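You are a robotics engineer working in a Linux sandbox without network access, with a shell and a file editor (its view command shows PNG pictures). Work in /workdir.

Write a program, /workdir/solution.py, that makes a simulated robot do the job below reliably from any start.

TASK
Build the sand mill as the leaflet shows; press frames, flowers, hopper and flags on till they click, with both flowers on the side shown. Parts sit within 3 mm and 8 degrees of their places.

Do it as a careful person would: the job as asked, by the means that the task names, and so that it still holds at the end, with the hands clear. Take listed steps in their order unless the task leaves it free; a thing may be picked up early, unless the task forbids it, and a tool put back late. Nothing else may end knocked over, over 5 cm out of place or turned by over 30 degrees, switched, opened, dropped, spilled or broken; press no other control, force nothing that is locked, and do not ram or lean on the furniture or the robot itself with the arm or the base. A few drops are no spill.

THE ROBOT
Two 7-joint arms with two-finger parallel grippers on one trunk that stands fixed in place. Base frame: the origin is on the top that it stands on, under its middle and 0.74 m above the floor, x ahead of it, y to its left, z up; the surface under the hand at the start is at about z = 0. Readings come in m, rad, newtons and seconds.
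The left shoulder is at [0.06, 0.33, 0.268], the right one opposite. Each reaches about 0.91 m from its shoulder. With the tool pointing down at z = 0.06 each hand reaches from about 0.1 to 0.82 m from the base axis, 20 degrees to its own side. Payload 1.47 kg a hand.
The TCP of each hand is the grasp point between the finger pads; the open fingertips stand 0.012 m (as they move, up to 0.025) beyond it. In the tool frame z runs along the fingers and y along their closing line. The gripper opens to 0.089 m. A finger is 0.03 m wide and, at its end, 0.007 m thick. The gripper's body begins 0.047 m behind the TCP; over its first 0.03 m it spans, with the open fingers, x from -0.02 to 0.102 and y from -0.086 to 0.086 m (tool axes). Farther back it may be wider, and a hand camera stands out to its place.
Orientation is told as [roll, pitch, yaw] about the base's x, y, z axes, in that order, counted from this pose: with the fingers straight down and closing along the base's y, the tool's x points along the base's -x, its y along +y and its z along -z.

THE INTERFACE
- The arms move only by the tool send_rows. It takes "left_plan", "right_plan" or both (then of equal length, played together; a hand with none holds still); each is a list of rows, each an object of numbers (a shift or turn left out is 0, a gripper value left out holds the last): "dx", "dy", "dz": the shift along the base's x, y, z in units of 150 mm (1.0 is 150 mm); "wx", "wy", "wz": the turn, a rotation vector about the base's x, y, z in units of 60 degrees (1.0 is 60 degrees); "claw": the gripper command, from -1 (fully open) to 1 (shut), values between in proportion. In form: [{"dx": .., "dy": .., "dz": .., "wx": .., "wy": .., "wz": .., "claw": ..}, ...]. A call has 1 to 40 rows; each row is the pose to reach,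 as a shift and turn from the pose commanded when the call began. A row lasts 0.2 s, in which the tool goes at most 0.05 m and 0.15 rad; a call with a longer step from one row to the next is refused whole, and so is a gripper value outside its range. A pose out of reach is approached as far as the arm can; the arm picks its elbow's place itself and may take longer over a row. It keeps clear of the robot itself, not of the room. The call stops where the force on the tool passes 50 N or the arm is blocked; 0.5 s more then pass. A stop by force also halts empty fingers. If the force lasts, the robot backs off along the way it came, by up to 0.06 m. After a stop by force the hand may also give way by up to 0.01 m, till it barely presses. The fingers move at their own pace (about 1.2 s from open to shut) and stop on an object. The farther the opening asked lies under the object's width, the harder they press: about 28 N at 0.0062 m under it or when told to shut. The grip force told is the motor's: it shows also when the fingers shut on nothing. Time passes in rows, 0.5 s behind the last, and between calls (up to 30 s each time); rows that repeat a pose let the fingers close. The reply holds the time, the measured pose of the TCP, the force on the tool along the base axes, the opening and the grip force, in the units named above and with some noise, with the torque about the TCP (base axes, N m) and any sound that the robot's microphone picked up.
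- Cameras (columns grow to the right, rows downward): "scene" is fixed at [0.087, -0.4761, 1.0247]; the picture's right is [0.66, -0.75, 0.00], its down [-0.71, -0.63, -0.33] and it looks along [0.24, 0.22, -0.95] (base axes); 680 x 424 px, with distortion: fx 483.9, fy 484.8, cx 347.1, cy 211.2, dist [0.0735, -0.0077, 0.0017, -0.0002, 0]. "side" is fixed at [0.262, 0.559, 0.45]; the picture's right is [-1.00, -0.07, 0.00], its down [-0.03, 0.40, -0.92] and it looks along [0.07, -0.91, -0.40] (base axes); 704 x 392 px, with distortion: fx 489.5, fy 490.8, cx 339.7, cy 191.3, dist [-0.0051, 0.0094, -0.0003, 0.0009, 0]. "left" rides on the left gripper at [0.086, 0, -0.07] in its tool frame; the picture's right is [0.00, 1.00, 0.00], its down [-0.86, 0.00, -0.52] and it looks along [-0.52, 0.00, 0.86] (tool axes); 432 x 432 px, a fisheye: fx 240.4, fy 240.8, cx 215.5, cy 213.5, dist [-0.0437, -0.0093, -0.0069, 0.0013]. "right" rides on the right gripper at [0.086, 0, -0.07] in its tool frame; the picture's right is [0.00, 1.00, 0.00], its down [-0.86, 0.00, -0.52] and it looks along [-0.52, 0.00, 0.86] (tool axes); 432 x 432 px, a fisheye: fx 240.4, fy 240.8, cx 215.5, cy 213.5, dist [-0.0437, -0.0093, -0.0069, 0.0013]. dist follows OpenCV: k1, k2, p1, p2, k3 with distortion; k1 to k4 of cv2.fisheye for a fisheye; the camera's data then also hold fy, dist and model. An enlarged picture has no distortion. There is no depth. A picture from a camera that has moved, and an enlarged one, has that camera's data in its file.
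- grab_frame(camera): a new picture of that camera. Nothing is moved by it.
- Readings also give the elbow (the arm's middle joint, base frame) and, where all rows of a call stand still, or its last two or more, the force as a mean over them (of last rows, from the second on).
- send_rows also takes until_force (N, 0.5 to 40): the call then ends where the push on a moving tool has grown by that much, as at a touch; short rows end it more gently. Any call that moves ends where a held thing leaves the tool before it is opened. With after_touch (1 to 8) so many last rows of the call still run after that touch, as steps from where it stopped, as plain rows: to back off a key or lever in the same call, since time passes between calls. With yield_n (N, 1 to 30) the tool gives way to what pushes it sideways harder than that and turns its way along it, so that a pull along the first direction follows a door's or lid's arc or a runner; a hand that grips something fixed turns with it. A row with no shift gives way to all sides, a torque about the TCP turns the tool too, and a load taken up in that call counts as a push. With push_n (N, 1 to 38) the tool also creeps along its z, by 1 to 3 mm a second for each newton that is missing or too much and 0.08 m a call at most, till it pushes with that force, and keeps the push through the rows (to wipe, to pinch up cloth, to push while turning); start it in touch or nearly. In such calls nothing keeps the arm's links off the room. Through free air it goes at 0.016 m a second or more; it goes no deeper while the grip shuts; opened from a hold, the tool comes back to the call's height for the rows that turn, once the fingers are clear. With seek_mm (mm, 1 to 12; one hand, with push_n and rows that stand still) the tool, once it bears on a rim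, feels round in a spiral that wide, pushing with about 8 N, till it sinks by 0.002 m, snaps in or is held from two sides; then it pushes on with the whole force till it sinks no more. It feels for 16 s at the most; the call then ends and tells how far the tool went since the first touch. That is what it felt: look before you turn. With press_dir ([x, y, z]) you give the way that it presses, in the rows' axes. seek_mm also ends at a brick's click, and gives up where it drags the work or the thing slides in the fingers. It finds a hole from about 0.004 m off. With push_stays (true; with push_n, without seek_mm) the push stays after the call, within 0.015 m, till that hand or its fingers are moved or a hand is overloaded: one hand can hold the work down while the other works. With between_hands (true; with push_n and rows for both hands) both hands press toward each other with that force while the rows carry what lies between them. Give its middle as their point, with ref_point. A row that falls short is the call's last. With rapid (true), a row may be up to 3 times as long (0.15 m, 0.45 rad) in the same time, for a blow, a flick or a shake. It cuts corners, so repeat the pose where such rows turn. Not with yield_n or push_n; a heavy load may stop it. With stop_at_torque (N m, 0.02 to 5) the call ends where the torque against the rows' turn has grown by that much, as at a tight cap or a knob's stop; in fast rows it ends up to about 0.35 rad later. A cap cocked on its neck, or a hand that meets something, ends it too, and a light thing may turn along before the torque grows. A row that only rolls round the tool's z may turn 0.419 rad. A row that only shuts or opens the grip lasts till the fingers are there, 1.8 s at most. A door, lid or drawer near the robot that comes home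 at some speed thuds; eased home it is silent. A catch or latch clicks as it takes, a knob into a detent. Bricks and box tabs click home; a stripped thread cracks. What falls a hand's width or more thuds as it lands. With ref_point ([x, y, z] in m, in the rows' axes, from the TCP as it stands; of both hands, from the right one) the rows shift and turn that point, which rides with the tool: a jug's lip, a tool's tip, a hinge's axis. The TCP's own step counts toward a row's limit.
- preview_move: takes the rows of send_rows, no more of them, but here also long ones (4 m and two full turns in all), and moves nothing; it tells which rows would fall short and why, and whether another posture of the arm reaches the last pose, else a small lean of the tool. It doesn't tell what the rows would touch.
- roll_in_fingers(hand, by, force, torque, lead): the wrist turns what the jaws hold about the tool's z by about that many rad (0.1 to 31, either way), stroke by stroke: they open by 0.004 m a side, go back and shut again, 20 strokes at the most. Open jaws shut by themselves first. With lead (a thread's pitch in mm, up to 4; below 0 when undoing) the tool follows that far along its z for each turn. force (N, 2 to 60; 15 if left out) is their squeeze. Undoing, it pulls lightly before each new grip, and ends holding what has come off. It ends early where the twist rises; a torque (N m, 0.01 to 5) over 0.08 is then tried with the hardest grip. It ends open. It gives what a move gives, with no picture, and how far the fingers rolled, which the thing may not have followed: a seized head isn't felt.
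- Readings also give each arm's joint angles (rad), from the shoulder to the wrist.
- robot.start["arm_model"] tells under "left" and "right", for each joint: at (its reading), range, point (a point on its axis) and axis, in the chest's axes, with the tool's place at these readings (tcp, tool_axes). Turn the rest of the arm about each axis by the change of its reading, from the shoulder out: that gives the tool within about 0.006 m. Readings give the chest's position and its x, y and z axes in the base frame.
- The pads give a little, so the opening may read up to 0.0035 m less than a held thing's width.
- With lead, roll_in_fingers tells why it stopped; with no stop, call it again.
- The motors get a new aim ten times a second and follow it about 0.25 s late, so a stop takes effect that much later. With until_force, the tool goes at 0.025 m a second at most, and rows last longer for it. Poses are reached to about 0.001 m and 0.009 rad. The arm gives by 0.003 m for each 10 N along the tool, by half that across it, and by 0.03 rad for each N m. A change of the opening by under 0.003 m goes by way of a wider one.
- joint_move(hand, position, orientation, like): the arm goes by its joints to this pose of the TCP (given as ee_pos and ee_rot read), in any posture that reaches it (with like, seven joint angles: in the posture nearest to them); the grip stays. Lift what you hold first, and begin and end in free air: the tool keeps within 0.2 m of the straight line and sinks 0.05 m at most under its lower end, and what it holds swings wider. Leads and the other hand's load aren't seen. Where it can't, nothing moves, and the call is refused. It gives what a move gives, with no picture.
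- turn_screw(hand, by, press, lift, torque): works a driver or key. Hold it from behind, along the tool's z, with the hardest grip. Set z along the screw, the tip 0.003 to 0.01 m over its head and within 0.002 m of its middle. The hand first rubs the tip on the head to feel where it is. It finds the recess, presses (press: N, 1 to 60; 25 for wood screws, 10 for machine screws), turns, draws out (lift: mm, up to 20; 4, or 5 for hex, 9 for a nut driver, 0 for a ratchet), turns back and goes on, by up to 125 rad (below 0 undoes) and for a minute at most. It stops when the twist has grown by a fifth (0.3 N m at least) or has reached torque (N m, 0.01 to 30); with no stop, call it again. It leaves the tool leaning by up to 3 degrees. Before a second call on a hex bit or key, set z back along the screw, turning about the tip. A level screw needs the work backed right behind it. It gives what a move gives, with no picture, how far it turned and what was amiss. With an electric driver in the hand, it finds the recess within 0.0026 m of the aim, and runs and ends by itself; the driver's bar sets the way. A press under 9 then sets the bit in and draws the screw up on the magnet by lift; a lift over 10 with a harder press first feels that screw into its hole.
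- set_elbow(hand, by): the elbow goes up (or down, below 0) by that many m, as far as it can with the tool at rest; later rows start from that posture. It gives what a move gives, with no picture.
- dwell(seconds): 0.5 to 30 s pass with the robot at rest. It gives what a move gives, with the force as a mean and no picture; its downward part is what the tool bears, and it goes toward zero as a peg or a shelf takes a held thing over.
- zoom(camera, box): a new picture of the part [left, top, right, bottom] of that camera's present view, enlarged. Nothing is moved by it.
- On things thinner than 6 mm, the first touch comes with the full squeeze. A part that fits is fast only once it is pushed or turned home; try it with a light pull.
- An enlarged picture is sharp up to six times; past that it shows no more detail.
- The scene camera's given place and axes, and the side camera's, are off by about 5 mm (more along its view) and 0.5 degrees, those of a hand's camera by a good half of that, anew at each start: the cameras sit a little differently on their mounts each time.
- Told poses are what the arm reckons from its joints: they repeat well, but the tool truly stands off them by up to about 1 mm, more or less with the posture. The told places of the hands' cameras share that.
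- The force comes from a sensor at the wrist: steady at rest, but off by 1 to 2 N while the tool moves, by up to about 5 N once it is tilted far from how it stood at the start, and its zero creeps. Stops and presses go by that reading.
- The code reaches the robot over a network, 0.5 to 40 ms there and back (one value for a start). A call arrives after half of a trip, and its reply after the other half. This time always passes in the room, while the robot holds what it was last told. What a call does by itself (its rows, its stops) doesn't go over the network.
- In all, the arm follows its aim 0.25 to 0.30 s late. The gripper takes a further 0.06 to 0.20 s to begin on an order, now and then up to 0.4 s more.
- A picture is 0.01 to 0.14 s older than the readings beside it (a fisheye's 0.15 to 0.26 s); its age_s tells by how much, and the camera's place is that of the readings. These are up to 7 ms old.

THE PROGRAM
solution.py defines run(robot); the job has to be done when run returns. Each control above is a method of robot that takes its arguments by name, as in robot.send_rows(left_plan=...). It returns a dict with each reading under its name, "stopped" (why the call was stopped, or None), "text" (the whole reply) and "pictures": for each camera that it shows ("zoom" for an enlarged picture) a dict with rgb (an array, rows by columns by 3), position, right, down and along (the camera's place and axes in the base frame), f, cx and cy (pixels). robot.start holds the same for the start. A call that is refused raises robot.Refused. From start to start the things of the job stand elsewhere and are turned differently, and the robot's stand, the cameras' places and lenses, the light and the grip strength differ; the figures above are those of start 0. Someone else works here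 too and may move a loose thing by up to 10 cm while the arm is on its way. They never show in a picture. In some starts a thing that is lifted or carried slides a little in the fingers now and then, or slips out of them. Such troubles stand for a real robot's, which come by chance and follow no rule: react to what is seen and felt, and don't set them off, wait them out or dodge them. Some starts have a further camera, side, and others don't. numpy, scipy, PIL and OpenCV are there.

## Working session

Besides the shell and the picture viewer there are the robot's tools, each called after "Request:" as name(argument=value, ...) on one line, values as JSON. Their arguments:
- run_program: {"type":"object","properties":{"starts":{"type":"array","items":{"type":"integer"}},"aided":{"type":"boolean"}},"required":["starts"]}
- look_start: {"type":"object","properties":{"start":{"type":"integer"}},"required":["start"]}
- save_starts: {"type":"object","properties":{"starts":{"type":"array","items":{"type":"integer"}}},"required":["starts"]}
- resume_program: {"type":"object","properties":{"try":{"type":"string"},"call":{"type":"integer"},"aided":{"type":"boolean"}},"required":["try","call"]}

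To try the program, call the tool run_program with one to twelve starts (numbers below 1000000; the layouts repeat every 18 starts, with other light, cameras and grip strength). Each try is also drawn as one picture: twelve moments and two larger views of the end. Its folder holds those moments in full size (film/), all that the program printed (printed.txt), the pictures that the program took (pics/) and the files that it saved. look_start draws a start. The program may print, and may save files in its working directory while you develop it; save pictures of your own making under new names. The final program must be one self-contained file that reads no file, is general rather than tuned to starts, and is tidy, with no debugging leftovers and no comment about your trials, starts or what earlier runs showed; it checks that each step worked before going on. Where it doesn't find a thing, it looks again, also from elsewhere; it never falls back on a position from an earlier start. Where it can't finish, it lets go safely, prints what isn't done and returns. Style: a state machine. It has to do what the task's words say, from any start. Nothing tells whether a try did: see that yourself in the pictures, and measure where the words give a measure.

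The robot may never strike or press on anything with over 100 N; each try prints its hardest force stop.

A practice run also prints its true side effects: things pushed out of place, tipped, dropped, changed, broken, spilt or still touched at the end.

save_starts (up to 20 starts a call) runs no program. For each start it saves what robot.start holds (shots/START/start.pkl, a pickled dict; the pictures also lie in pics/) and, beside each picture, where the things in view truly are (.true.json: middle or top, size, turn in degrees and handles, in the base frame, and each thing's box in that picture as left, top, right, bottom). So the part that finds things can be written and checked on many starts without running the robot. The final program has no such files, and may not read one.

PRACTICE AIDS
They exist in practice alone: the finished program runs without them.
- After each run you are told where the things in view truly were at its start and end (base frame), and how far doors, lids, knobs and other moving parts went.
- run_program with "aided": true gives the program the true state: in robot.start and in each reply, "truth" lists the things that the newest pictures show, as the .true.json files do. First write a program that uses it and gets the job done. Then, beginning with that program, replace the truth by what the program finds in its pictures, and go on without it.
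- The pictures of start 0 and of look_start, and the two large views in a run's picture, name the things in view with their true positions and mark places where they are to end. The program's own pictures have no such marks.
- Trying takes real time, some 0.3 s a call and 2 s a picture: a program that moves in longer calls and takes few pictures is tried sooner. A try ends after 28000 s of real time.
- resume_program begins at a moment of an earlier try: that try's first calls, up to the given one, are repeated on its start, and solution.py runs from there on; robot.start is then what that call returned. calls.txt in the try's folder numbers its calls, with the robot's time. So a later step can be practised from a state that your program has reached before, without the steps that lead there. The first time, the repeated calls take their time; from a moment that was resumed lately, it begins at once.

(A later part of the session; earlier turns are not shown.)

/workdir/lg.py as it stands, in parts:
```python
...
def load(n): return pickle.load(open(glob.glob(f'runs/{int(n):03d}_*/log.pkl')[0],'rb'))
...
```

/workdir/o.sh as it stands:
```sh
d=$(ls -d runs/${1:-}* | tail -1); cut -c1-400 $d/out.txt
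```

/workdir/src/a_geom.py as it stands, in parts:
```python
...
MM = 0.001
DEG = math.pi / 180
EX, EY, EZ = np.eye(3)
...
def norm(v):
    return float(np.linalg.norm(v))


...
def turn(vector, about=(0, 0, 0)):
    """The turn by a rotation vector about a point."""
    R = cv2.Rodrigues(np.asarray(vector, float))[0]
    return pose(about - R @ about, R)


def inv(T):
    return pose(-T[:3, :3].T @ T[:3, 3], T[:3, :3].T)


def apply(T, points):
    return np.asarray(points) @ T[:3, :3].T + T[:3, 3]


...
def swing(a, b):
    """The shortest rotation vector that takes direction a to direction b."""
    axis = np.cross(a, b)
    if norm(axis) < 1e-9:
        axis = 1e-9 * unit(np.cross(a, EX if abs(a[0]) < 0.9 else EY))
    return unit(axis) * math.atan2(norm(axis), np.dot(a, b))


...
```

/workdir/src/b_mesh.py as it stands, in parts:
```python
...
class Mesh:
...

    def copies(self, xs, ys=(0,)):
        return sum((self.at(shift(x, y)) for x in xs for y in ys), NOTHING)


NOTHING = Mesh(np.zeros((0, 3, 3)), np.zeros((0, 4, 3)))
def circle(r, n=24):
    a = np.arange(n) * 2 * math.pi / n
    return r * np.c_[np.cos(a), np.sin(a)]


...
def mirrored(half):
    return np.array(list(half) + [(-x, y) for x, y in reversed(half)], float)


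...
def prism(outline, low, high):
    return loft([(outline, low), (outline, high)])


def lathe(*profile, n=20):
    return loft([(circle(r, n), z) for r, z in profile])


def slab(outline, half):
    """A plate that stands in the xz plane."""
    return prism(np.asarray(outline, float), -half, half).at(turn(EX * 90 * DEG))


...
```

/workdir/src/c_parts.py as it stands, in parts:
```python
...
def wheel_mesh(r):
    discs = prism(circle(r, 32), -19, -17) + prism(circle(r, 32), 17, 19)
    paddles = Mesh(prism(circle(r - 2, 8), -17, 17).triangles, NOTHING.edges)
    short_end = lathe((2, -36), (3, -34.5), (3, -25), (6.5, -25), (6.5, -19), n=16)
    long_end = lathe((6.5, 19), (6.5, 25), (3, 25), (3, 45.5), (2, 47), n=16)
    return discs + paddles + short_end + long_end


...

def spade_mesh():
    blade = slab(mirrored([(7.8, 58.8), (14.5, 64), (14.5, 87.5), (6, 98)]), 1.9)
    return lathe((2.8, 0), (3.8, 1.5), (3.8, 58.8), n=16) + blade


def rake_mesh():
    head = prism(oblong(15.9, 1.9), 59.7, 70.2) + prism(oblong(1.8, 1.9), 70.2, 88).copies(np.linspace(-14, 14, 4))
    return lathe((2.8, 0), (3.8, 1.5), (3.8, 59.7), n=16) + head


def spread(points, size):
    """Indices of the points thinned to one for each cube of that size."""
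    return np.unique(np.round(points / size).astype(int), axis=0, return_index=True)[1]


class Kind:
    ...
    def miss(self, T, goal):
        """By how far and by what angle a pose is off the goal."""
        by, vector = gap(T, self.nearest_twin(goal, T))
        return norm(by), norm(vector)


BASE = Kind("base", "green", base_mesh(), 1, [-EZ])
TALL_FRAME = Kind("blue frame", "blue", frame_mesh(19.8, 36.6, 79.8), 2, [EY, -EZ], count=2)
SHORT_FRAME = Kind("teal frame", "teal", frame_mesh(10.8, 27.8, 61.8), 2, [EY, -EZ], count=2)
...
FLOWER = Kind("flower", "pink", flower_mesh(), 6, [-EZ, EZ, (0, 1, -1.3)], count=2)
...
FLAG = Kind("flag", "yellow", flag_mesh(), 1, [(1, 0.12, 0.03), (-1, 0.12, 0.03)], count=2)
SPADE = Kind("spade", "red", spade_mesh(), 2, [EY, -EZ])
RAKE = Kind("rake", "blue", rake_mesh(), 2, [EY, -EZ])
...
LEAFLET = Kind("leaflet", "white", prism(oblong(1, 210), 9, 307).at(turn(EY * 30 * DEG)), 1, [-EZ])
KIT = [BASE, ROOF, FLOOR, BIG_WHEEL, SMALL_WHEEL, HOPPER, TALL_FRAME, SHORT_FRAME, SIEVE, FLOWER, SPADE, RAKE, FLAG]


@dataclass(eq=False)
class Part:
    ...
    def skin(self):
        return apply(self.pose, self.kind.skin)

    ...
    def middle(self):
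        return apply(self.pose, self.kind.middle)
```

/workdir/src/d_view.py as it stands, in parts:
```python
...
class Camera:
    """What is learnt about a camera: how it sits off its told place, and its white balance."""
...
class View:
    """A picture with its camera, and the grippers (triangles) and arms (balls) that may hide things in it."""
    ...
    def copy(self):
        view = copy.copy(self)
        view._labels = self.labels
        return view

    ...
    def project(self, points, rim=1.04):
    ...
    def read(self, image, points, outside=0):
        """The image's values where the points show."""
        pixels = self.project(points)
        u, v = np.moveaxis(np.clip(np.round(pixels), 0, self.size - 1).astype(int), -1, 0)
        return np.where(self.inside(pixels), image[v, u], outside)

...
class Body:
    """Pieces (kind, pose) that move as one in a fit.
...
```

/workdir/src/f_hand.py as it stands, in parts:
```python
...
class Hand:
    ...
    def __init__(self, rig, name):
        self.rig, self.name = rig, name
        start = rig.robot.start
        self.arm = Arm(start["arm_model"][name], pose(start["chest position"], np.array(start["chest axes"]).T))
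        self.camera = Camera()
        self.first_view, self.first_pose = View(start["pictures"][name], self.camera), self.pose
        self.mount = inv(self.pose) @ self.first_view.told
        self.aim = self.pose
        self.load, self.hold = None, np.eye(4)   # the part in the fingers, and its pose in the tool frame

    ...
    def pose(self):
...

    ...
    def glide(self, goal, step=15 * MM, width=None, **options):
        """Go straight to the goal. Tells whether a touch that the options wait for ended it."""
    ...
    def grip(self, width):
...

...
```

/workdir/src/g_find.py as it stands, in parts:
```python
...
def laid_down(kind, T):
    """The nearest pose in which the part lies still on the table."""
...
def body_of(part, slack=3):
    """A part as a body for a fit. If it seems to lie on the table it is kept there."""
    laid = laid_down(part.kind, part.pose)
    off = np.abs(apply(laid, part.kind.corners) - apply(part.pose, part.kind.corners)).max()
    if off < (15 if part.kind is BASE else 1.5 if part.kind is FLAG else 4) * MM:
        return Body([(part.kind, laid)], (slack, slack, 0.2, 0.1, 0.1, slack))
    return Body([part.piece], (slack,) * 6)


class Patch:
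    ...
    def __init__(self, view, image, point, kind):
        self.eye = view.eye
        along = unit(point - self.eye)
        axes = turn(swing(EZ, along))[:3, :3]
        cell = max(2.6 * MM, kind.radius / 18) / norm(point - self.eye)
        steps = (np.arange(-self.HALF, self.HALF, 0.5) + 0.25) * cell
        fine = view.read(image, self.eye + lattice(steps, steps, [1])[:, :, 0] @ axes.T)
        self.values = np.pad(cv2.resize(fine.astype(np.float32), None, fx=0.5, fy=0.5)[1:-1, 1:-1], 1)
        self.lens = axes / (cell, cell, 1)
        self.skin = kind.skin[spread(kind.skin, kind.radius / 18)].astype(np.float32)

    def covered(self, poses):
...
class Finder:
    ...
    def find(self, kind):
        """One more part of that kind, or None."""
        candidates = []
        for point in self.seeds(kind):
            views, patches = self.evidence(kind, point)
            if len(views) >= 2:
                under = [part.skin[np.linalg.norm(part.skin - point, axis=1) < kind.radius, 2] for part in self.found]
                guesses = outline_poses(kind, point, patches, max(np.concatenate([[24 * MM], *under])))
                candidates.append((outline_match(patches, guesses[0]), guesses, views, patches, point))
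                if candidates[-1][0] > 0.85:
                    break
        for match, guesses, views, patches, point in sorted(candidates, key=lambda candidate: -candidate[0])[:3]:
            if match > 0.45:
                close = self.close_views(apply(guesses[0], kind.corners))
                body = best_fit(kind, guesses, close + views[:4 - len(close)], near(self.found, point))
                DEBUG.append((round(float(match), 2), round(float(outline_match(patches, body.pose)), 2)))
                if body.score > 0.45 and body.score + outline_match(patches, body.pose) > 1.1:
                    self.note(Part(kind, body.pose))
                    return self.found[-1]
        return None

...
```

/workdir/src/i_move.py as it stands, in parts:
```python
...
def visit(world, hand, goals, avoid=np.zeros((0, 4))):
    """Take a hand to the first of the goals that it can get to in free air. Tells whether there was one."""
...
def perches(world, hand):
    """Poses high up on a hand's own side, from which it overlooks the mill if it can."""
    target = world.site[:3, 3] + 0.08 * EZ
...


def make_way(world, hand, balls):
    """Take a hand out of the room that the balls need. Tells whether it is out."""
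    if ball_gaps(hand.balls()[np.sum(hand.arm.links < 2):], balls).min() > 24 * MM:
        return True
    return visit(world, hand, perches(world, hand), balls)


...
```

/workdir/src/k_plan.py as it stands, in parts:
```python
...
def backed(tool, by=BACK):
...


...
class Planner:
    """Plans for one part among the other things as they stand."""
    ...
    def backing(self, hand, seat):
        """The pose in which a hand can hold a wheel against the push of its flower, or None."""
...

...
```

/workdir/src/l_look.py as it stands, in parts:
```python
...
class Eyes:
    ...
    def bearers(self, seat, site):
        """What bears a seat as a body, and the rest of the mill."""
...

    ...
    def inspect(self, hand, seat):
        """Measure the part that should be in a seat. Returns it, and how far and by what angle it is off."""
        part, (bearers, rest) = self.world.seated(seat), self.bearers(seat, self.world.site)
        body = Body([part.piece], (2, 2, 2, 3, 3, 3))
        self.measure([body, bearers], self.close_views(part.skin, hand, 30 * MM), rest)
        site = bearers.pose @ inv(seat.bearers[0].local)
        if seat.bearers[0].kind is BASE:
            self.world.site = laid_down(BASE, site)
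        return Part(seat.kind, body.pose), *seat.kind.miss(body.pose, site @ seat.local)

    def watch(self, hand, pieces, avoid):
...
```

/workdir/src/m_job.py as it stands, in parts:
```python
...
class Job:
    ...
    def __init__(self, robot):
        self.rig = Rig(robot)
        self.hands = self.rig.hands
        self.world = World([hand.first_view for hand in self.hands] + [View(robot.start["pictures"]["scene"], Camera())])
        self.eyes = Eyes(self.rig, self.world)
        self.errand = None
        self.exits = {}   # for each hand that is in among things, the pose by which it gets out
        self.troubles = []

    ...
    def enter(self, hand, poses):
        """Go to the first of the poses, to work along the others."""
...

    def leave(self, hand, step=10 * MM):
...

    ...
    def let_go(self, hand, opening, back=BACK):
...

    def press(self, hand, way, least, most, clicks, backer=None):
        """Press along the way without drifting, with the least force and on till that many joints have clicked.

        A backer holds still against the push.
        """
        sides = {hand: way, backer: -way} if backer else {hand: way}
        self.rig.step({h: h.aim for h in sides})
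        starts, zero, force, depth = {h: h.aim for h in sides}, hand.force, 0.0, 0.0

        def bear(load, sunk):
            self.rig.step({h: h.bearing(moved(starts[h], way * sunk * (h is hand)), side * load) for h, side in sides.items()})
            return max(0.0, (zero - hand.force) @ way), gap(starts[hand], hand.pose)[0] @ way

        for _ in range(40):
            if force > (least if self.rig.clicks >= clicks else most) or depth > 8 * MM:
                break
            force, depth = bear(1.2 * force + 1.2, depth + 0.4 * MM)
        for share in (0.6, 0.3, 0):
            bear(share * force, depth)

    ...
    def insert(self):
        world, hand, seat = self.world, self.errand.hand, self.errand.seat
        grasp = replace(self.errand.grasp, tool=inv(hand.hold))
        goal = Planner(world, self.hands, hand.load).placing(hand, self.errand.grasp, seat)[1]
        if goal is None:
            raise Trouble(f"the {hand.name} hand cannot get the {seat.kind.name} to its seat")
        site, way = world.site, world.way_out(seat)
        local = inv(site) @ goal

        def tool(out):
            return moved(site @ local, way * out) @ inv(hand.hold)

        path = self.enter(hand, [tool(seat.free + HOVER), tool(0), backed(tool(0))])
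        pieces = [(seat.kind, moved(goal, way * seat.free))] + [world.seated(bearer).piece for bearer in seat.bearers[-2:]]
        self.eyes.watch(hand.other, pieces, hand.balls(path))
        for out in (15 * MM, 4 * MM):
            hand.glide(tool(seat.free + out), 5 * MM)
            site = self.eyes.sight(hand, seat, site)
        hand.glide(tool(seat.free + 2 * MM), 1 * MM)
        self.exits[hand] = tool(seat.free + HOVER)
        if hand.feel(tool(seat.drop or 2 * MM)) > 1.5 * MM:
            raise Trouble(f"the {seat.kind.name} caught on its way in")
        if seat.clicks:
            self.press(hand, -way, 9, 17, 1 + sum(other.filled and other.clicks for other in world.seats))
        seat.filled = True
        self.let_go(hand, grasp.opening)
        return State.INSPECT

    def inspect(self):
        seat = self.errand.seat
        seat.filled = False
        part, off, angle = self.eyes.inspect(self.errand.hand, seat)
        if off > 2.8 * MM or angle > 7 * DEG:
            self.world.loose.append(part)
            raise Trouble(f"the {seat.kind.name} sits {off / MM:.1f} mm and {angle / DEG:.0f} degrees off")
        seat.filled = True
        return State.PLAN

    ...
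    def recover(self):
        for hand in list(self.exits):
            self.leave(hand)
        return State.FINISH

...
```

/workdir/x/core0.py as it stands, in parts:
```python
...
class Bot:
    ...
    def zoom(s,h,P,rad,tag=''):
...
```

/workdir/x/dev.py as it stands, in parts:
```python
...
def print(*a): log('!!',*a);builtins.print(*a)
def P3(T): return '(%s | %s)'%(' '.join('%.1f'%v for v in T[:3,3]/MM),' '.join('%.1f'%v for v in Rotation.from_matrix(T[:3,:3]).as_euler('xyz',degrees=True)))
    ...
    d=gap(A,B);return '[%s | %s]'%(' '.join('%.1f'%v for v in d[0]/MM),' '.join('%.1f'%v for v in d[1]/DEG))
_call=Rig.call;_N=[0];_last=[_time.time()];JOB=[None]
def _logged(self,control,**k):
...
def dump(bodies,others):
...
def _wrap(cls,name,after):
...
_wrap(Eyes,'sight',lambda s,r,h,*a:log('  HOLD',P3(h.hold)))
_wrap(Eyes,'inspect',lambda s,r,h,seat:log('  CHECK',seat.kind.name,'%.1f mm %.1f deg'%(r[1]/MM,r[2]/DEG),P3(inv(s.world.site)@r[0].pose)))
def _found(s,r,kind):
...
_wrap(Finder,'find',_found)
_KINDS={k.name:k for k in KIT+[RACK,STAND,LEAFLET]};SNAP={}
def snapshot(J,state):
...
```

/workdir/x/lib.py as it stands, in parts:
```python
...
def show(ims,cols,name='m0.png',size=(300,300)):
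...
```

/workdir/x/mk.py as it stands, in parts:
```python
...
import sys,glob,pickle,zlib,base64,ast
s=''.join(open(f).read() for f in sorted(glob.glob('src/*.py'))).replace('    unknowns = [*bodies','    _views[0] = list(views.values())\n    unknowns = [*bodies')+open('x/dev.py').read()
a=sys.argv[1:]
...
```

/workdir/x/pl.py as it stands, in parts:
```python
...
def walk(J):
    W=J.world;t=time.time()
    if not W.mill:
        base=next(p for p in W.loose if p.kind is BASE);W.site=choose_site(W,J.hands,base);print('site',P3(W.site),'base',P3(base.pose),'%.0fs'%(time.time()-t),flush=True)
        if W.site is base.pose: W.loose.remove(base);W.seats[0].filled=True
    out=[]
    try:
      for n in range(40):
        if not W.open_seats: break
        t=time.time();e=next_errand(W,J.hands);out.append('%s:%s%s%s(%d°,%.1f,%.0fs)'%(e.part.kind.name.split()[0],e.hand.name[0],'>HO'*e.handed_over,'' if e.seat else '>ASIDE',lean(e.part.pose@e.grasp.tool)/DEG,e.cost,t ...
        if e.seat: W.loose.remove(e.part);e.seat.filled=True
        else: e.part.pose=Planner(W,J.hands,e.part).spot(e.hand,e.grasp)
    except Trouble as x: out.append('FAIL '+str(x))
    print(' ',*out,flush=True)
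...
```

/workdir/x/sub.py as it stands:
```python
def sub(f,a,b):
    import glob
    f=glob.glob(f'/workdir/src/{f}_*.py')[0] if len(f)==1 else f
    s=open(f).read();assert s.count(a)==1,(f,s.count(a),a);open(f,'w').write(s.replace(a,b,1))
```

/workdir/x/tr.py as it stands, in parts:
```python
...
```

```bash
cd /workdir && python3 - <<'EOF'
exec(open('x/sub.py').read())
sub('x/pl.py',"        if e.seat: W.loose","        print(' ',out.pop(),end='',flush=True)\n        if e.seat: W.loose")
EOF
(OMP_NUM_THREADS=1 timeout 150 python3 x/pl.py 0 > /tmp/a.txt 2>&1 & OMP_NUM_THREADS=1 timeout 150 python3 x/pl.py 5 > /tmp/b.txt 2>&1; wait); cat /tmp/a.txt /tmp/b.txt
```

```text
0 site (351.0 -245.4 -0.0 | -0.0 0.0 -88.7) base (351.0 -245.4 -0.0 | -0.0 0.0 -88.7) 2s
  flag:r>ASIDE(15°,0.7,1s)  blue:r(1°,0.1,2s)  blue:l(1°,0.2,1s)  yellow:l(0°,0.1,0s)  floor:r(0°,1.2,3s)  teal:r(0°,0.1,3s)  teal:r(0°,0.1,1s)  orange:r(0°,0.2,0s)  roof:r(1°,1.3,3s)  flower:r(15°,5.1,3s)  flower:r(29°,5.5,1s)  rake:r(14°,1.5,2s)  spade:r(25°,2.4,1s)  hopper:r(15°,1.7,9s)5 site (300.0 -53.1 0.0 | 0.0 0.0 -90.0) base (243.6 -53.1 -0.0 | 0.0 0.0 -95.8) 3s
  base:l(0°,0.2,1s)  blue:l(1°,0.1,3s)  blue:l(1°,0.2,1s)  yellow:r(0°,0.1,0s)  floor:r(2°,0.1,2s)  teal:l(0°,0.2,2s)  teal:l(2°,0.2,1s)  orange:r(4°,0.1,0s)  roof:l>ASIDE(0°,0.1,81s)
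```

```bash
cd /workdir && cat > /tmp/e.py <<'EOF'
exec(open('x/sub.py').read())
import re
s=open('src/m_job.py').read()
s=s.replace("        self.exits = {}   # for each hand that is in among things, the pose by which it gets out\n","")
s=re.sub(r'del self\.exits\[(\w+)\]',r'\1.exit = None',s)
s=re.sub(r'self\.exits\[(\w+)\]',r'\1.exit',s)
s=s.replace("for hand in list(self.exits):\n            self.leave(hand)","for hand in self.hands:\n            if hand.exit is not None:\n                self.leave(hand)")
open('src/m_job.py','w').write(s)
sub('f','''        self.load, self.hold =''','''        self.exit = None                         # while it is in among things, the pose by which it gets out
        self.load, self.hold =''')
sub('i','''    return visit(world, hand, perches(world, hand), balls)''','''    return hand.exit is None and visit(world, hand, perches(world, hand), balls)''')
sub('m','''        hand.glide(tool(seat.free + 2 * MM), 1 * MM)
''','''        backer = self.back_up(hand.other, seat) if seat.kind is FLOWER else None
        hand.glide(tool(seat.free + 2 * MM), 1 * MM)
''')
sub('m','''for other in world.seats))
        seat.filled = True
        self.let_go(hand, grasp.opening)
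''','''for other in world.seats), backer)
        seat.filled = True
        self.let_go(hand, grasp.opening)
        if backer:
            self.leave(backer)
''')
sub('m','''    def press(self, hand, way''','''    def back_up(self, hand, seat):
        """Set a hand's shut fingertips against the short end of the axle that a flower goes on."""
        tool = Planner(self.world, self.hands, None).backing(hand, seat)
        hand.grip(0)
        self.enter(hand, [backed(tool), tool])
        hand.glide(backed(tool, 30 * MM))
        tool = self.eyes.inspect(hand, seat.bearers[0])[1] @ inv(self.world.site) @ tool
        hand.glide(backed(tool, 6 * MM), 5 * MM)
        hand.glide(tool, 0.7 * MM)
        return hand

    def press(self, hand, way''')
sub('m','''        part, off, angle = self.eyes.inspect(self.errand.hand, seat)
''','''        part, site = self.eyes.inspect(self.errand.hand, seat)
        off, angle = seat.kind.miss(part.pose, site @ seat.local)
        if seat.bearers[0].kind is BASE:
            self.world.site = laid_down(BASE, site)
''')
sub('l','''        site = bearers.pose @ inv(seat.bearers[0].local)
        if seat.bearers[0].kind is BASE:
            self.world.site = laid_down(BASE, site)
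        return Part(seat.kind, body.pose), *seat.kind.miss(body.pose, site @ seat.local)
''','''        return Part(seat.kind, body.pose), bearers.pose @ inv(seat.bearers[0].local)
''')
sub('l','Returns it, and how far and by what angle it is off.','Returns it, and the site that its bearers tell.')
sub('x/dev.py',"'%.1f mm %.1f deg'%(r[1]/MM,r[2]/DEG),P3(inv(s.world.site)@r[0].pose)","'%.1f mm %.1f deg'%tuple(np.array(seat.kind.miss(r[0].pose,r[1]@seat.local))/(MM,DEG)),P3(inv(r[1])@r[0].pose)")
EOF
python3 /tmp/e.py && python3 x/mk.py
```

```text
(no output)
```

Request:
run_program(starts=[0,11,2])

```text
start 0: the program ran to its end; ended at 78 s after 59 calls; force stops 0; side effects: none; picture: runs/031_start0/film.png
truly, at the start (base frame, m): green mill base middle [0.35, -0.245, 0.014], turned -89.0 degrees; white mill floor middle [0.265, -0.455, 0.008], turned -90.0 degrees; purple mill roof middle [0.382, -0.444, 0.008], turned 57.0 degrees; yellow mill wheel middle [0.153, -0.165, 0.031], turned 173.0 degrees; orange mill wheel middle [0.269, 0.058, 0.023], turned 180.0 degrees; red toy spade middle [0.39, -0.562, 0.053], turned -90.0 degrees; blue toy rake middle [0.39, -0.628, 0.048], turned -90.0 degrees; white sieve middle [0.208, -0.321, 0.014], turned -178.0 degrees; tall blue frame middle [0.395, 0.04, 0.055], turned -90.0 degrees; short teal frame middle [0.395, -0.01, 0.046], turned -90.0 degrees; tall blue frame middle [0.395, -0.06, 0.055], turned -90.0 degrees; short teal frame middle [0.395, -0.11, 0.046], turned -90.0 degrees; pink flower middle [0.326, -0.595, 0.03], turned -84.0 degrees; yellow flag middle [0.209, -0.373, 0.005], turned 18.0 degrees; pink flower middle [0.27, -0.613, 0.03], turned -90.0 degrees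; yellow flag middle [0.307, -0.336, 0.007], turned -8.0 degrees
truly, at the end (base frame, m): green mill base middle [0.35, -0.245, 0.014], turned -89.0 degrees; white mill floor middle [0.265, -0.455, 0.008], turned -90.0 degrees; purple mill roof middle [0.382, -0.444, 0.008], turned 57.0 degrees; yellow mill wheel middle [0.153, -0.165, 0.031], turned 173.0 degrees; orange mill wheel middle [0.269, 0.058, 0.023], turned 180.0 degrees; red toy spade middle [0.39, -0.562, 0.053], turned -90.0 degrees; blue toy rake middle [0.39, -0.628, 0.048], turned -90.0 degrees; white sieve middle [0.208, -0.321, 0.014], turned -178.0 degrees; tall blue frame middle [0.395, 0.04, 0.055], turned -90.0 degrees; short teal frame middle [0.395, -0.01, 0.046], turned -90.0 degrees; tall blue frame middle [0.395, -0.06, 0.055], turned -90.0 degrees; short teal frame middle [0.395, -0.11, 0.046], turned -90.0 degrees; pink flower middle [0.326, -0.595, 0.03], turned -84.0 degrees; yellow flag middle [0.209, -0.373, 0.005], turned 18.0 degrees; pink flower middle [0.27, -0.613, 0.03], turned -90.0 degrees; yellow flag middle [0.307, -0.336, 0.007], turned -8.0 degrees
SURVEY: not found: rake

start 11: the program ran to its end; ended at 75 s after 58 calls; force stops 0; side effects: none; picture: runs/031_start11/film.png
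truly, at the start (base frame, m): green mill base middle [0.315, -0.055, 0.014], turned -87.0 degrees; white mill floor middle [0.184, -0.161, 0.008], turned -100.0 degrees; purple mill roof middle [0.357, -0.218, 0.008], turned -6.0 degrees; yellow mill wheel middle [0.291, 0.095, 0.031], turned -175.0 degrees; orange mill wheel middle [0.215, 0.213, 0.023], turned -160.0 degrees; red toy spade middle [0.39, -0.362, 0.053], turned -90.0 degrees; blue toy rake middle [0.39, -0.428, 0.048], turned -90.0 degrees; white sieve middle [0.436, -0.135, 0.014], turned -66.0 degrees; tall blue frame middle [0.395, 0.24, 0.055], turned -90.0 degrees; short teal frame middle [0.395, 0.19, 0.046], turned -90.0 degrees; tall blue frame middle [0.395, 0.14, 0.055], turned -90.0 degrees; short teal frame middle [0.395, 0.09, 0.046], turned -90.0 degrees; pink flower middle [0.31, -0.366, 0.03], turned -105.0 degrees; yellow flag middle [0.488, -0.081, 0.004], turned -30.0 degrees; pink flower middle [0.27, -0.428, 0.03], turned -90.0 degrees; yellow flag middle [0.3, -0.254, 0.004], turned 38.0 degrees
truly, at the end (base frame, m): green mill base middle [0.315, -0.055, 0.014], turned -87.0 degrees; white mill floor middle [0.184, -0.161, 0.008], turned -100.0 degrees; purple mill roof middle [0.357, -0.218, 0.008], turned -6.0 degrees; yellow mill wheel middle [0.291, 0.095, 0.031], turned -175.0 degrees; orange mill wheel middle [0.215, 0.213, 0.023], turned -160.0 degrees; red toy spade middle [0.39, -0.362, 0.053], turned -90.0 degrees; blue toy rake middle [0.39, -0.428, 0.048], turned -90.0 degrees; white sieve middle [0.436, -0.135, 0.014], turned -66.0 degrees; tall blue frame middle [0.395, 0.24, 0.055], turned -90.0 degrees; short teal frame middle [0.395, 0.19, 0.046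], turned -90.0 degrees; tall blue frame middle [0.395, 0.14, 0.055], turned -90.0 degrees; short teal frame middle [0.395, 0.09, 0.046], turned -90.0 degrees; pink flower middle [0.31, -0.366, 0.03], turned -105.0 degrees; yellow flag middle [0.488, -0.081, 0.004], turned -30.0 degrees; pink flower middle [0.27, -0.428, 0.03], turned -90.0 degrees; yellow flag middle [0.3, -0.254, 0.004], turned 38.0 degrees
SURVEY: not found: rake

start 2: the program ran to its end; ended at 77 s after 61 calls; force stops 0; side effects: none; picture: runs/031_start2/film.png
truly, at the start (base frame, m): green mill base middle [0.257, 0.012, 0.014], turned 3.0 degrees; white mill floor middle [0.108, -0.07, 0.008], turned -113.0 degrees; purple mill roof middle [0.308, -0.175, 0.008], turned -117.0 degrees; yellow mill wheel middle [0.215, 0.161, 0.031], turned 160.0 degrees; orange mill wheel middle [0.195, 0.294, 0.023], turned 180.0 degrees; red toy spade middle [0.34, -0.312, 0.053], turned -90.0 degrees; blue toy rake middle [0.34, -0.378, 0.048], turned -90.0 degrees; white sieve middle [0.401, -0.039, 0.014], turned -159.0 degrees; tall blue frame middle [0.345, 0.29, 0.055], turned -90.0 degrees; short teal frame middle [0.345, 0.24, 0.046], turned -90.0 degrees; tall blue frame middle [0.345, 0.19, 0.055], turned -90.0 degrees; short teal frame middle [0.345, 0.14, 0.046], turned -90.0 degrees; pink flower middle [0.22, -0.312, 0.03], turned -90.0 degrees; yellow flag middle [0.157, -0.413, 0.004], turned -8.0 degrees; pink flower middle [0.29, -0.362, 0.03], turned -78.0 degrees; yellow flag middle [0.487, -0.331, 0.004], turned 18.0 degrees
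truly, at the end (base frame, m): green mill base middle [0.257, 0.012, 0.014], turned 3.0 degrees; white mill floor middle [0.108, -0.07, 0.008], turned -113.0 degrees; purple mill roof middle [0.308, -0.175, 0.008], turned -117.0 degrees; yellow mill wheel middle [0.215, 0.161, 0.031], turned 160.0 degrees; orange mill wheel middle [0.195, 0.294, 0.023], turned 180.0 degrees; red toy spade middle [0.34, -0.312, 0.053], turned -90.0 degrees; blue toy rake middle [0.34, -0.378, 0.048], turned -90.0 degrees; white sieve middle [0.401, -0.039, 0.014], turned -159.0 degrees; tall blue frame middle [0.345, 0.29, 0.055], turned -90.0 degrees; short teal frame middle [0.345, 0.24, 0.046], turned -90.0 degrees; tall blue frame middle [0.345, 0.19, 0.055], turned -90.0 degrees; short teal frame middle [0.345, 0.14, 0.046], turned -90.0 degrees; pink flower middle [0.22, -0.312, 0.03], turned -90.0 degrees; yellow flag middle [0.157, -0.413, 0.004], turned -8.0 degrees; pink flower middle [0.29, -0.362, 0.03], turned -78.0 degrees; yellow flag middle [0.487, -0.331, 0.004], turned 18.0 degrees
SURVEY: not found: rake
```

```bash
cd /workdir; for s in 0 11 2; do sh o.sh 031_start$s | grep -E "FIND (rake|spade|base|flag)|CAM" | cut -c1-230; done; ls runs/031_start0/pics | tail -30 | tr '\n' ' '; cat x/sv.py; sh o.sh 031_start0 | awk '/cpu/{for(i=1;i<NF;i++) if($i=="cpu") s+=$(i+1)} END{print s}'
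```

```text
  FIND base (350.6 -245.7 -2.9 | -2.9 -0.9 -88.8) [[(3, 0.74, 3719), (3, 0.65, 3794)], (0.92, 0.97)]
  CAM left (-0.0 -1.3 1.3 | -0.1 -0.0 -0.1)
  CAM right (-1.9 -0.4 -2.1 | -0.2 0.1 -0.1)
  FIND spade (390.7 -561.9 1.5 | -0.0 -0.4 89.6) [[(0, 0.66, 709), (4, 0.46, 704), (6, 0.45, 688)], (0.73, 0.68)]
  FIND rake None [[(5, 0.57, 1145), (18, 0.48, 1125), (21, 0.44, 1107)], (0.58, 0.5), [(2, 0.25, 283), (14, 0.2, 380), (114, 0.24, 295)], (0.5, 0.25)]
  FIND flag (300.8 -367.8 4.6 | -12.0 76.1 51.3) [[(76, 0.66, 686), (91, 0.45, 569), (103, 0.5, 690)], (0.92, 0.93)]
  FIND flag (216.9 -336.1 11.5 | 164.5 -88.1 -69.7) [[(91, 0.52, 513), (90, 0.5, 551), (100, 0.51, 514)], (0.69, 0.62)]
  FIND base (315.0 -51.8 1.7 | -0.2 0.7 -86.8) [[(0, 0.65, 3549), (0, 0.75, 3523)], (0.99, 0.98)]
  CAM left (1.0 -0.5 -1.9 | 0.1 -0.2 0.2)
  CAM right (-0.8 -1.4 7.0 | 0.1 0.3 0.1)
  FIND spade (389.9 -361.0 2.7 | -0.2 -0.6 88.9) [[(0, 0.64, 667), (2, 0.5, 666), (2, 0.46, 651)], (0.67, 0.67)]
  FIND rake None [[(8, 0.38, 1145), (23, 0.38, 1028), (8, 0.44, 1089)], (0.46, 0.49)]
  FIND flag (300.0 -285.6 6.5 | -110.8 -85.2 39.5) [[(91, 0.77, 689), (92, 0.62, 694), (88, 0.49, 697)], (0.81, 0.9)]
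  FIND flag (456.6 -92.7 7.0 | -110.6 -84.9 -28.6) [[(91, 0.78, 646), (87, 0.48, 687), (86, 0.51, 673)], (0.92, 0.92)]
  FIND base (261.1 9.6 -0.1 | -0.0 -0.0 3.2) [[(0, 0.66, 3798), (0, 0.59, 3796)], (0.94, 0.95)]
  CAM left (3.1 1.2 6.8 | -0.2 -0.1 0.1)
  CAM right (0.4 2.3 3.1 | -0.0 -0.5 0.1)
  FIND spade (340.9 -326.1 6.7 | -1.3 9.0 89.8) [[(18, 0.26, 681), (22, 0.36, 597), (18, 0.34, 695)], (0.62, 0.51), [(9, 0.55, 676), (2, 0.49, 693), (12, 0.33, 640)], (0.57, 0.58)]
  FIND rake None [[(17, 0.43, 844), (7, 0.4, 739), (1, 0.34, 954)], (0.46, 0.43)]
  FIND flag (476.3 -363.0 3.9 | -104.7 -85.5 14.0) [[(91, 0.77, 705), (89, 0.59, 687), (93, 0.53, 703)], (0.83, 0.94)]
  FIND flag (171.5 -441.4 5.6 | -91.9 81.3 9.5) [[(90, 0.77, 499), (94, 0.5, 510), (93, 0.55, 503)], (0.88, 0.9)]
053_zoom.json 053_zoom.png 055_zoom.json 055_zoom.png 056_zoom.json 056_zoom.png 057_zoom.json 057_zoom.png 059_zoom.json 059_zoom.png 060_zoom.json 060_zoom.png 061_zoom.json 061_zoom.png 062_zoom.json 062_zoom.png 063_zoom.json 063_zoom.png 064_zoom.json 064_zoom.png 066_zoom.json 066_zoom.png 067_zoom.json 067_zoom.png 068_zoom.json 068_zoom.png 069_zoom.json 069_zoom.png 070_zoom.json 070_zoom.png exec(open('/workdir/x/lib.py').read())
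exec(open('/workdir/x/tr.py').read().split('if __name__')[0])
SV={int(d.split('start')[1]):d for d in sorted(glob.glob('/workdir/runs/02[78]_*'))}
def survey_views(i):
    s,D=pickle.load(open(SV[i]+'/D.pkl','rb'))
    class Rb: start=s
    rig=Rig(Rb);V=[]
    for cam,p,st in D:
        if cam=='scene': rig.ov=View(p,Camera());rig.ov.balance();continue
        h=rig.hands[cam=='right']
        for g,(q,T,w) in zip(rig.hands,st):
            rig.readings[g.name+'_joint angles']=q;rig.readings[g.name+'_ee_pos']=T[:3,3];rig.readings[g.name+'_ee_rot']=Rotation.from_matrix((T@TOOL_DOWN)[:3,:3]).as_euler('xyz')
        v=rig.view(p,h.camera);v.balance();V.append(v)
    return rig,V
def terr(i,p):
    ts=[t for t in truth(i%18) if all(w in t['name'] for w in p.kind.name.split())]
    if not ts: return 'no truth'
    t=min(ts,key=lambda t:norm(p.middle-t['centre']));return '%s yaw %d/%d tilt %d/%d'%(((p.middle-t['centre'])*1000).round(1),heading(p.pose[:3,0])/DEG,t['yaw'],math.acos(np.clip(p.pose[2,2],-1,1))/DEG,t['tilt'])
def draw(V,parts,name='m0.png'):
    ims=[]
    cover=triangles_of([p.piece for p in parts])
    for v in V:
        im=cv2.resize(v.rgb,None,fx=1.5,fy=1.5,interpolation=cv2.INTER_CUBIC)
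        for p in parts:
            for u in v.project(Matches(v,Body([p.piece],0),cover,.001).points): cv2.circle(im,tuple(np.round((u*1.5+.25)*16).astype(int).tolist()),4,(255,0,255) if p.kind.colour not in('pink','purple') else (0,255,0),-1,cv2.LINE_AA,4)
        ims.append(im[:540])
    cv2.imwrite(name,np.concatenate([np.concatenate(ims[k:k+len(ims)//2],1) for k in (0,len(ims)//2)])[...,::-1])
0.9
```

```bash
cd /workdir && cat > x/rv.py <<'EOF'
# views of a run from its pics folder
exec(open('/workdir/x/lib.py').read())
def rundir(a): return sorted(glob.glob(f'/workdir/runs/{a}'))[-1]
def cams(d):
    C={}
    for l in open(d+'/out.txt'):
        if l.startswith('  CAM'):
            v=[float(x) for x in re.findall(r'-?\d+\.\d+',l)];c=C[l.split()[1]]=Camera();c.error=pose(np.array(v[:3])*MM,Rotation.from_euler('xyz',v[3:],degrees=True).as_matrix())
    return C
def pic(f):
    p=json.load(open(f[:-4]+'.json'));p['rgb']=cv2.imread(f)[...,::-1].copy();return p
EOF
python3 - <<'EOF'
exec(open('x/rv.py').read())
ims=[]
for s,p in((0,(.39,-.628,.06)),(11,(.39,-.428,.06)),(2,(.34,-.378,.06))):
    d=rundir(f'031_start{s}');n=0
    for f in sorted(glob.glob(d+'/pics/*zoom.png')):
        v=View(pic(f),Camera());u=v.project(np.array(p))
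        if norm(u-v.size/2)<80 and n<2: ims.append(v.rgb);n+=1;print(f,v.eye,v.size)
print(json.load(open(f[:-4]+'.json')))
show(ims,3,size=(400,400))
EOF
```

```text
/workdir/runs/031_start0/pics/064_zoom.png [ 0.234 -0.65   0.46 ] [432 432]
/workdir/runs/031_start11/pics/063_zoom.png [ 0.234 -0.448  0.46 ] [432 432]
{'position': [0.2347, -0.392, 0.4603], 'right': [-0.7655, 0.6435, 0.0024], 'down': [0.6136, 0.729, 0.3036], 'along': [0.1935, 0.2339, -0.9528], 'f': 1611.6, 'cx': 40.7, 'cy': 987.4, 'age_s': 0.172}
```

View /workdir/m0.png

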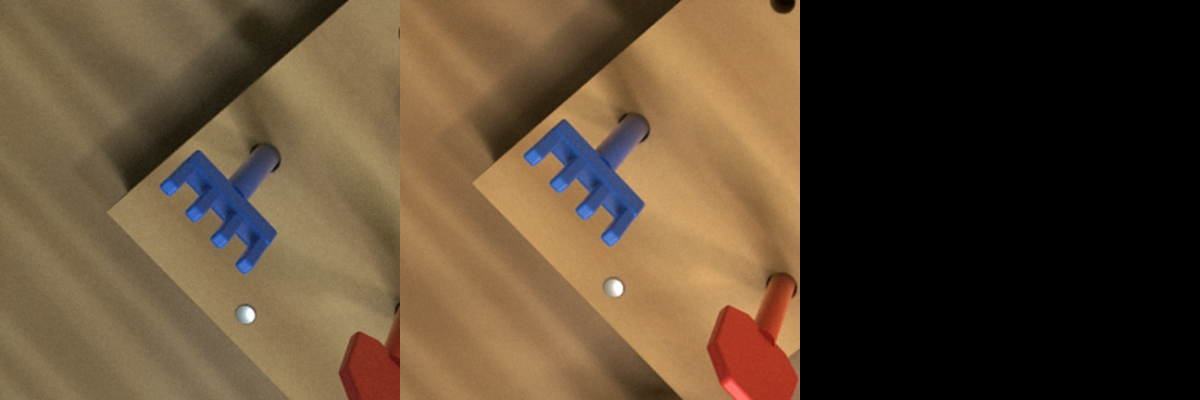

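```bash
cd /workdir && cat > /tmp/e.py <<'EOF'
exec(open('x/sub.py').read())
sub('b','''    def copies(self''','''    def edgeless(self):
        return Mesh(self.triangles, self.edges[:0])

    def copies(self''')
sub('c','''Mesh(prism(circle(r - 2, 8), -17, 17).triangles, NOTHING.edges)''','''prism(circle(r - 2, 8), -17, 17).edgeless()''')
sub('c','''def spade_mesh():
    blade = slab(mirrored([(7.8, 58.8), (14.5, 64), (14.5, 87.5), (6, 98)]), 1.9)
    return lathe((2.8, 0), (3.8, 1.5), (3.8, 58.8), n=16) + blade
''','''def handle_mesh(length):
    """A tool's handle. Its foot is hidden whenever it stands."""
    return lathe((2.8, 0), (3.8, 1.5), (3.8, 18), n=16).edgeless() + lathe((3.8, 18), (3.8, length), n=16)


def spade_mesh():
    return handle_mesh(58.8) + slab(mirrored([(7.8, 58.8), (14.5, 64), (14.5, 87.5), (6, 98)]), 1.9)
''')
sub('c','''lathe((2.8, 0), (3.8, 1.5), (3.8, 59.7), n=16) + head''','handle_mesh(59.7) + head')
sub('c','''SPADE, RAKE, FLAG]
''','''SPADE, RAKE, FLAG]
# Parts that stand upright only in a holder, and how high their origin is there.
HELD_AT = {TALL_FRAME: 16 * MM, SHORT_FRAME: 16 * MM, SPADE: 4 * MM, RAKE: 4 * MM}
''')
sub('c','''        return apply(self.pose, self.kind.middle)
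''','''        return apply(self.pose, self.kind.middle)

    @property
    def in_holder(self):
        return self.kind in HELD_AT and self.pose[2, 2] > 0.85 and abs(self.pose[2, 3] - HELD_AT[self.kind]) < 22 * MM
''')
sub('g','''If it seems to lie on the table it is kept there."""
''','''If it seems to lie on the table or stand in its holder, it is kept there."""
    if part.in_holder:
        upright = turn(swing(part.pose[:3, 2], EZ), part.middle) @ part.pose
        upright[2, 3] = HELD_AT[part.kind]
        return Body([(part.kind, upright)], (slack, slack, 0.5, 1.5, 1.5, 2 * slack))
''')
sub('g','''        self.skin = kind.skin[spread(kind.skin, kind.radius / 18)].astype(np.float32)
''','''        skin = kind.skin[kind.skin[:, 2] > kind.edge_points[:, 2].min() - 1 * MM]
        self.skin = skin[spread(skin, kind.radius / 18)].astype(np.float32)
''')
sub('g','if match > 0.45:','if match > 0.4:')
sub('x/dev.py',"_KINDS={",'''_SV=[]
def _keep(s,r,pic,hand):
    if not JOB[0].world.fixtures: _SV.append((hand.name,pic,r.triangles.astype(np.float32),r.balls));pickle.dump(_SV,open('sv.pkl','wb'))
_wrap(Rig,'view',_keep)
_KINDS={''')
s=open('x/dev.py').read().replace('_time.time()','_time.process_time()');open('x/dev.py','w').write(s)
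EOF
python3 /tmp/e.py && python3 x/mk.py
```

```text
(no output)
```

Request:
run_program(starts=[0,11,2])

```text
start 0: the program ran to its end; ended at 71 s after 58 calls; force stops 0; side effects: none; picture: runs/032_start0/film.png
truly, at the start (base frame, m): green mill base middle [0.35, -0.245, 0.014], turned -89.0 degrees; white mill floor middle [0.265, -0.455, 0.008], turned -90.0 degrees; purple mill roof middle [0.382, -0.444, 0.008], turned 57.0 degrees; yellow mill wheel middle [0.153, -0.165, 0.031], turned 173.0 degrees; orange mill wheel middle [0.269, 0.058, 0.023], turned 180.0 degrees; red toy spade middle [0.39, -0.562, 0.053], turned -90.0 degrees; blue toy rake middle [0.39, -0.628, 0.048], turned -90.0 degrees; white sieve middle [0.208, -0.321, 0.014], turned -178.0 degrees; tall blue frame middle [0.395, 0.04, 0.055], turned -90.0 degrees; short teal frame middle [0.395, -0.01, 0.046], turned -90.0 degrees; tall blue frame middle [0.395, -0.06, 0.055], turned -90.0 degrees; short teal frame middle [0.395, -0.11, 0.046], turned -90.0 degrees; pink flower middle [0.326, -0.595, 0.03], turned -84.0 degrees; yellow flag middle [0.209, -0.373, 0.005], turned 18.0 degrees; pink flower middle [0.27, -0.613, 0.03], turned -90.0 degrees; yellow flag middle [0.307, -0.336, 0.007], turned -8.0 degrees
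truly, at the end (base frame, m): green mill base middle [0.35, -0.245, 0.014], turned -89.0 degrees; white mill floor middle [0.265, -0.455, 0.008], turned -90.0 degrees; purple mill roof middle [0.382, -0.444, 0.008], turned 57.0 degrees; yellow mill wheel middle [0.153, -0.165, 0.031], turned 173.0 degrees; orange mill wheel middle [0.269, 0.058, 0.023], turned 180.0 degrees; red toy spade middle [0.39, -0.562, 0.053], turned -90.0 degrees; blue toy rake middle [0.39, -0.628, 0.048], turned -90.0 degrees; white sieve middle [0.208, -0.321, 0.014], turned -178.0 degrees; tall blue frame middle [0.395, 0.04, 0.055], turned -90.0 degrees; short teal frame middle [0.395, -0.01, 0.046], turned -90.0 degrees; tall blue frame middle [0.395, -0.06, 0.055], turned -90.0 degrees; short teal frame middle [0.395, -0.11, 0.046], turned -90.0 degrees; pink flower middle [0.326, -0.595, 0.03], turned -84.0 degrees; yellow flag middle [0.209, -0.373, 0.005], turned 18.0 degrees; pink flower middle [0.27, -0.613, 0.03], turned -90.0 degrees; yellow flag middle [0.307, -0.336, 0.007], turned -8.0 degrees
PLAN: no way was found to fetch the blue frame

start 11: the program ran to its end; ended at 108 s after 76 calls; force stops 0; side effects: mill lower is still touched; picture: runs/032_start11/film.png
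truly, at the start (base frame, m): green mill base middle [0.315, -0.055, 0.014], turned -87.0 degrees; white mill floor middle [0.184, -0.161, 0.008], turned -100.0 degrees; purple mill roof middle [0.357, -0.218, 0.008], turned -6.0 degrees; yellow mill wheel middle [0.291, 0.095, 0.031], turned -175.0 degrees; orange mill wheel middle [0.215, 0.213, 0.023], turned -160.0 degrees; red toy spade middle [0.39, -0.362, 0.053], turned -90.0 degrees; blue toy rake middle [0.39, -0.428, 0.048], turned -90.0 degrees; white sieve middle [0.436, -0.135, 0.014], turned -66.0 degrees; tall blue frame middle [0.395, 0.24, 0.055], turned -90.0 degrees; short teal frame middle [0.395, 0.19, 0.046], turned -90.0 degrees; tall blue frame middle [0.395, 0.14, 0.055], turned -90.0 degrees; short teal frame middle [0.395, 0.09, 0.046], turned -90.0 degrees; pink flower middle [0.31, -0.366, 0.03], turned -105.0 degrees; yellow flag middle [0.488, -0.081, 0.004], turned -30.0 degrees; pink flower middle [0.27, -0.428, 0.03], turned -90.0 degrees; yellow flag middle [0.3, -0.254, 0.004], turned 38.0 degrees
truly, at the end (base frame, m): green mill base middle [0.315, -0.055, 0.014], turned -87.0 degrees; white mill floor middle [0.184, -0.161, 0.008], turned -100.0 degrees; purple mill roof middle [0.357, -0.218, 0.008], turned -6.0 degrees; yellow mill wheel middle [0.291, 0.095, 0.031], turned -175.0 degrees; orange mill wheel middle [0.215, 0.213, 0.023], turned -160.0 degrees; red toy spade middle [0.39, -0.362, 0.053], turned -90.0 degrees; blue toy rake middle [0.39, -0.428, 0.048], turned -90.0 degrees; white sieve middle [0.436, -0.135, 0.014], turned -66.0 degrees; tall blue frame middle [0.313, -0.024, 0.11], turned -87.0 degrees; short teal frame middle [0.395, 0.19, 0.046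], turned -90.0 degrees; tall blue frame middle [0.395, 0.14, 0.055], turned -90.0 degrees; short teal frame middle [0.395, 0.09, 0.046], turned -90.0 degrees; pink flower middle [0.31, -0.366, 0.03], turned -105.0 degrees; yellow flag middle [0.488, -0.081, 0.004], turned -30.0 degrees; pink flower middle [0.27, -0.428, 0.03], turned -90.0 degrees; yellow flag middle [0.3, -0.254, 0.004], turned 38.0 degrees
INSERT: the blue frame is not where it was expected

start 2: the program ran to its end; ended at 175 s after 130 calls; force stops 0; side effects: none; picture: runs/032_start2/film.png
truly, at the start (base frame, m): green mill base middle [0.257, 0.012, 0.014], turned 3.0 degrees; white mill floor middle [0.108, -0.07, 0.008], turned -113.0 degrees; purple mill roof middle [0.308, -0.175, 0.008], turned -117.0 degrees; yellow mill wheel middle [0.215, 0.161, 0.031], turned 160.0 degrees; orange mill wheel middle [0.195, 0.294, 0.023], turned 180.0 degrees; red toy spade middle [0.34, -0.312, 0.053], turned -90.0 degrees; blue toy rake middle [0.34, -0.378, 0.048], turned -90.0 degrees; white sieve middle [0.401, -0.039, 0.014], turned -159.0 degrees; tall blue frame middle [0.345, 0.29, 0.055], turned -90.0 degrees; short teal frame middle [0.345, 0.24, 0.046], turned -90.0 degrees; tall blue frame middle [0.345, 0.19, 0.055], turned -90.0 degrees; short teal frame middle [0.345, 0.14, 0.046], turned -90.0 degrees; pink flower middle [0.22, -0.312, 0.03], turned -90.0 degrees; yellow flag middle [0.157, -0.413, 0.004], turned -8.0 degrees; pink flower middle [0.29, -0.362, 0.03], turned -78.0 degrees; yellow flag middle [0.487, -0.331, 0.004], turned 18.0 degrees
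truly, at the end (base frame, m): green mill base middle [0.301, 0.012, 0.014], turned -90.0 degrees; white mill floor middle [0.108, -0.07, 0.008], turned -113.0 degrees; purple mill roof middle [0.308, -0.175, 0.008], turned -117.0 degrees; yellow mill wheel middle [0.215, 0.161, 0.031], turned 160.0 degrees; orange mill wheel middle [0.195, 0.294, 0.023], turned 180.0 degrees; red toy spade middle [0.34, -0.312, 0.053], turned -90.0 degrees; blue toy rake middle [0.34, -0.378, 0.048], turned -90.0 degrees; white sieve middle [0.401, -0.039, 0.014], turned -159.0 degrees; tall blue frame middle [0.345, 0.29, 0.055], turned -90.0 degrees; short teal frame middle [0.345, 0.24, 0.046], turned -90.0 degrees; tall blue frame middle [0.301, 0.042, 0.055], turned -90.0 degrees; short teal frame middle [0.345, 0.14, 0.046], turned -90.0 degrees; pink flower middle [0.22, -0.312, 0.03], turned -90.0 degrees; yellow flag middle [0.157, -0.413, 0.004], turned -8.0 degrees; pink flower middle [0.29, -0.362, 0.03], turned -78.0 degrees; yellow flag middle [0.487, -0.331, 0.004], turned 18.0 degrees
PRESS_HOME: 1 of the joints have not clicked
```

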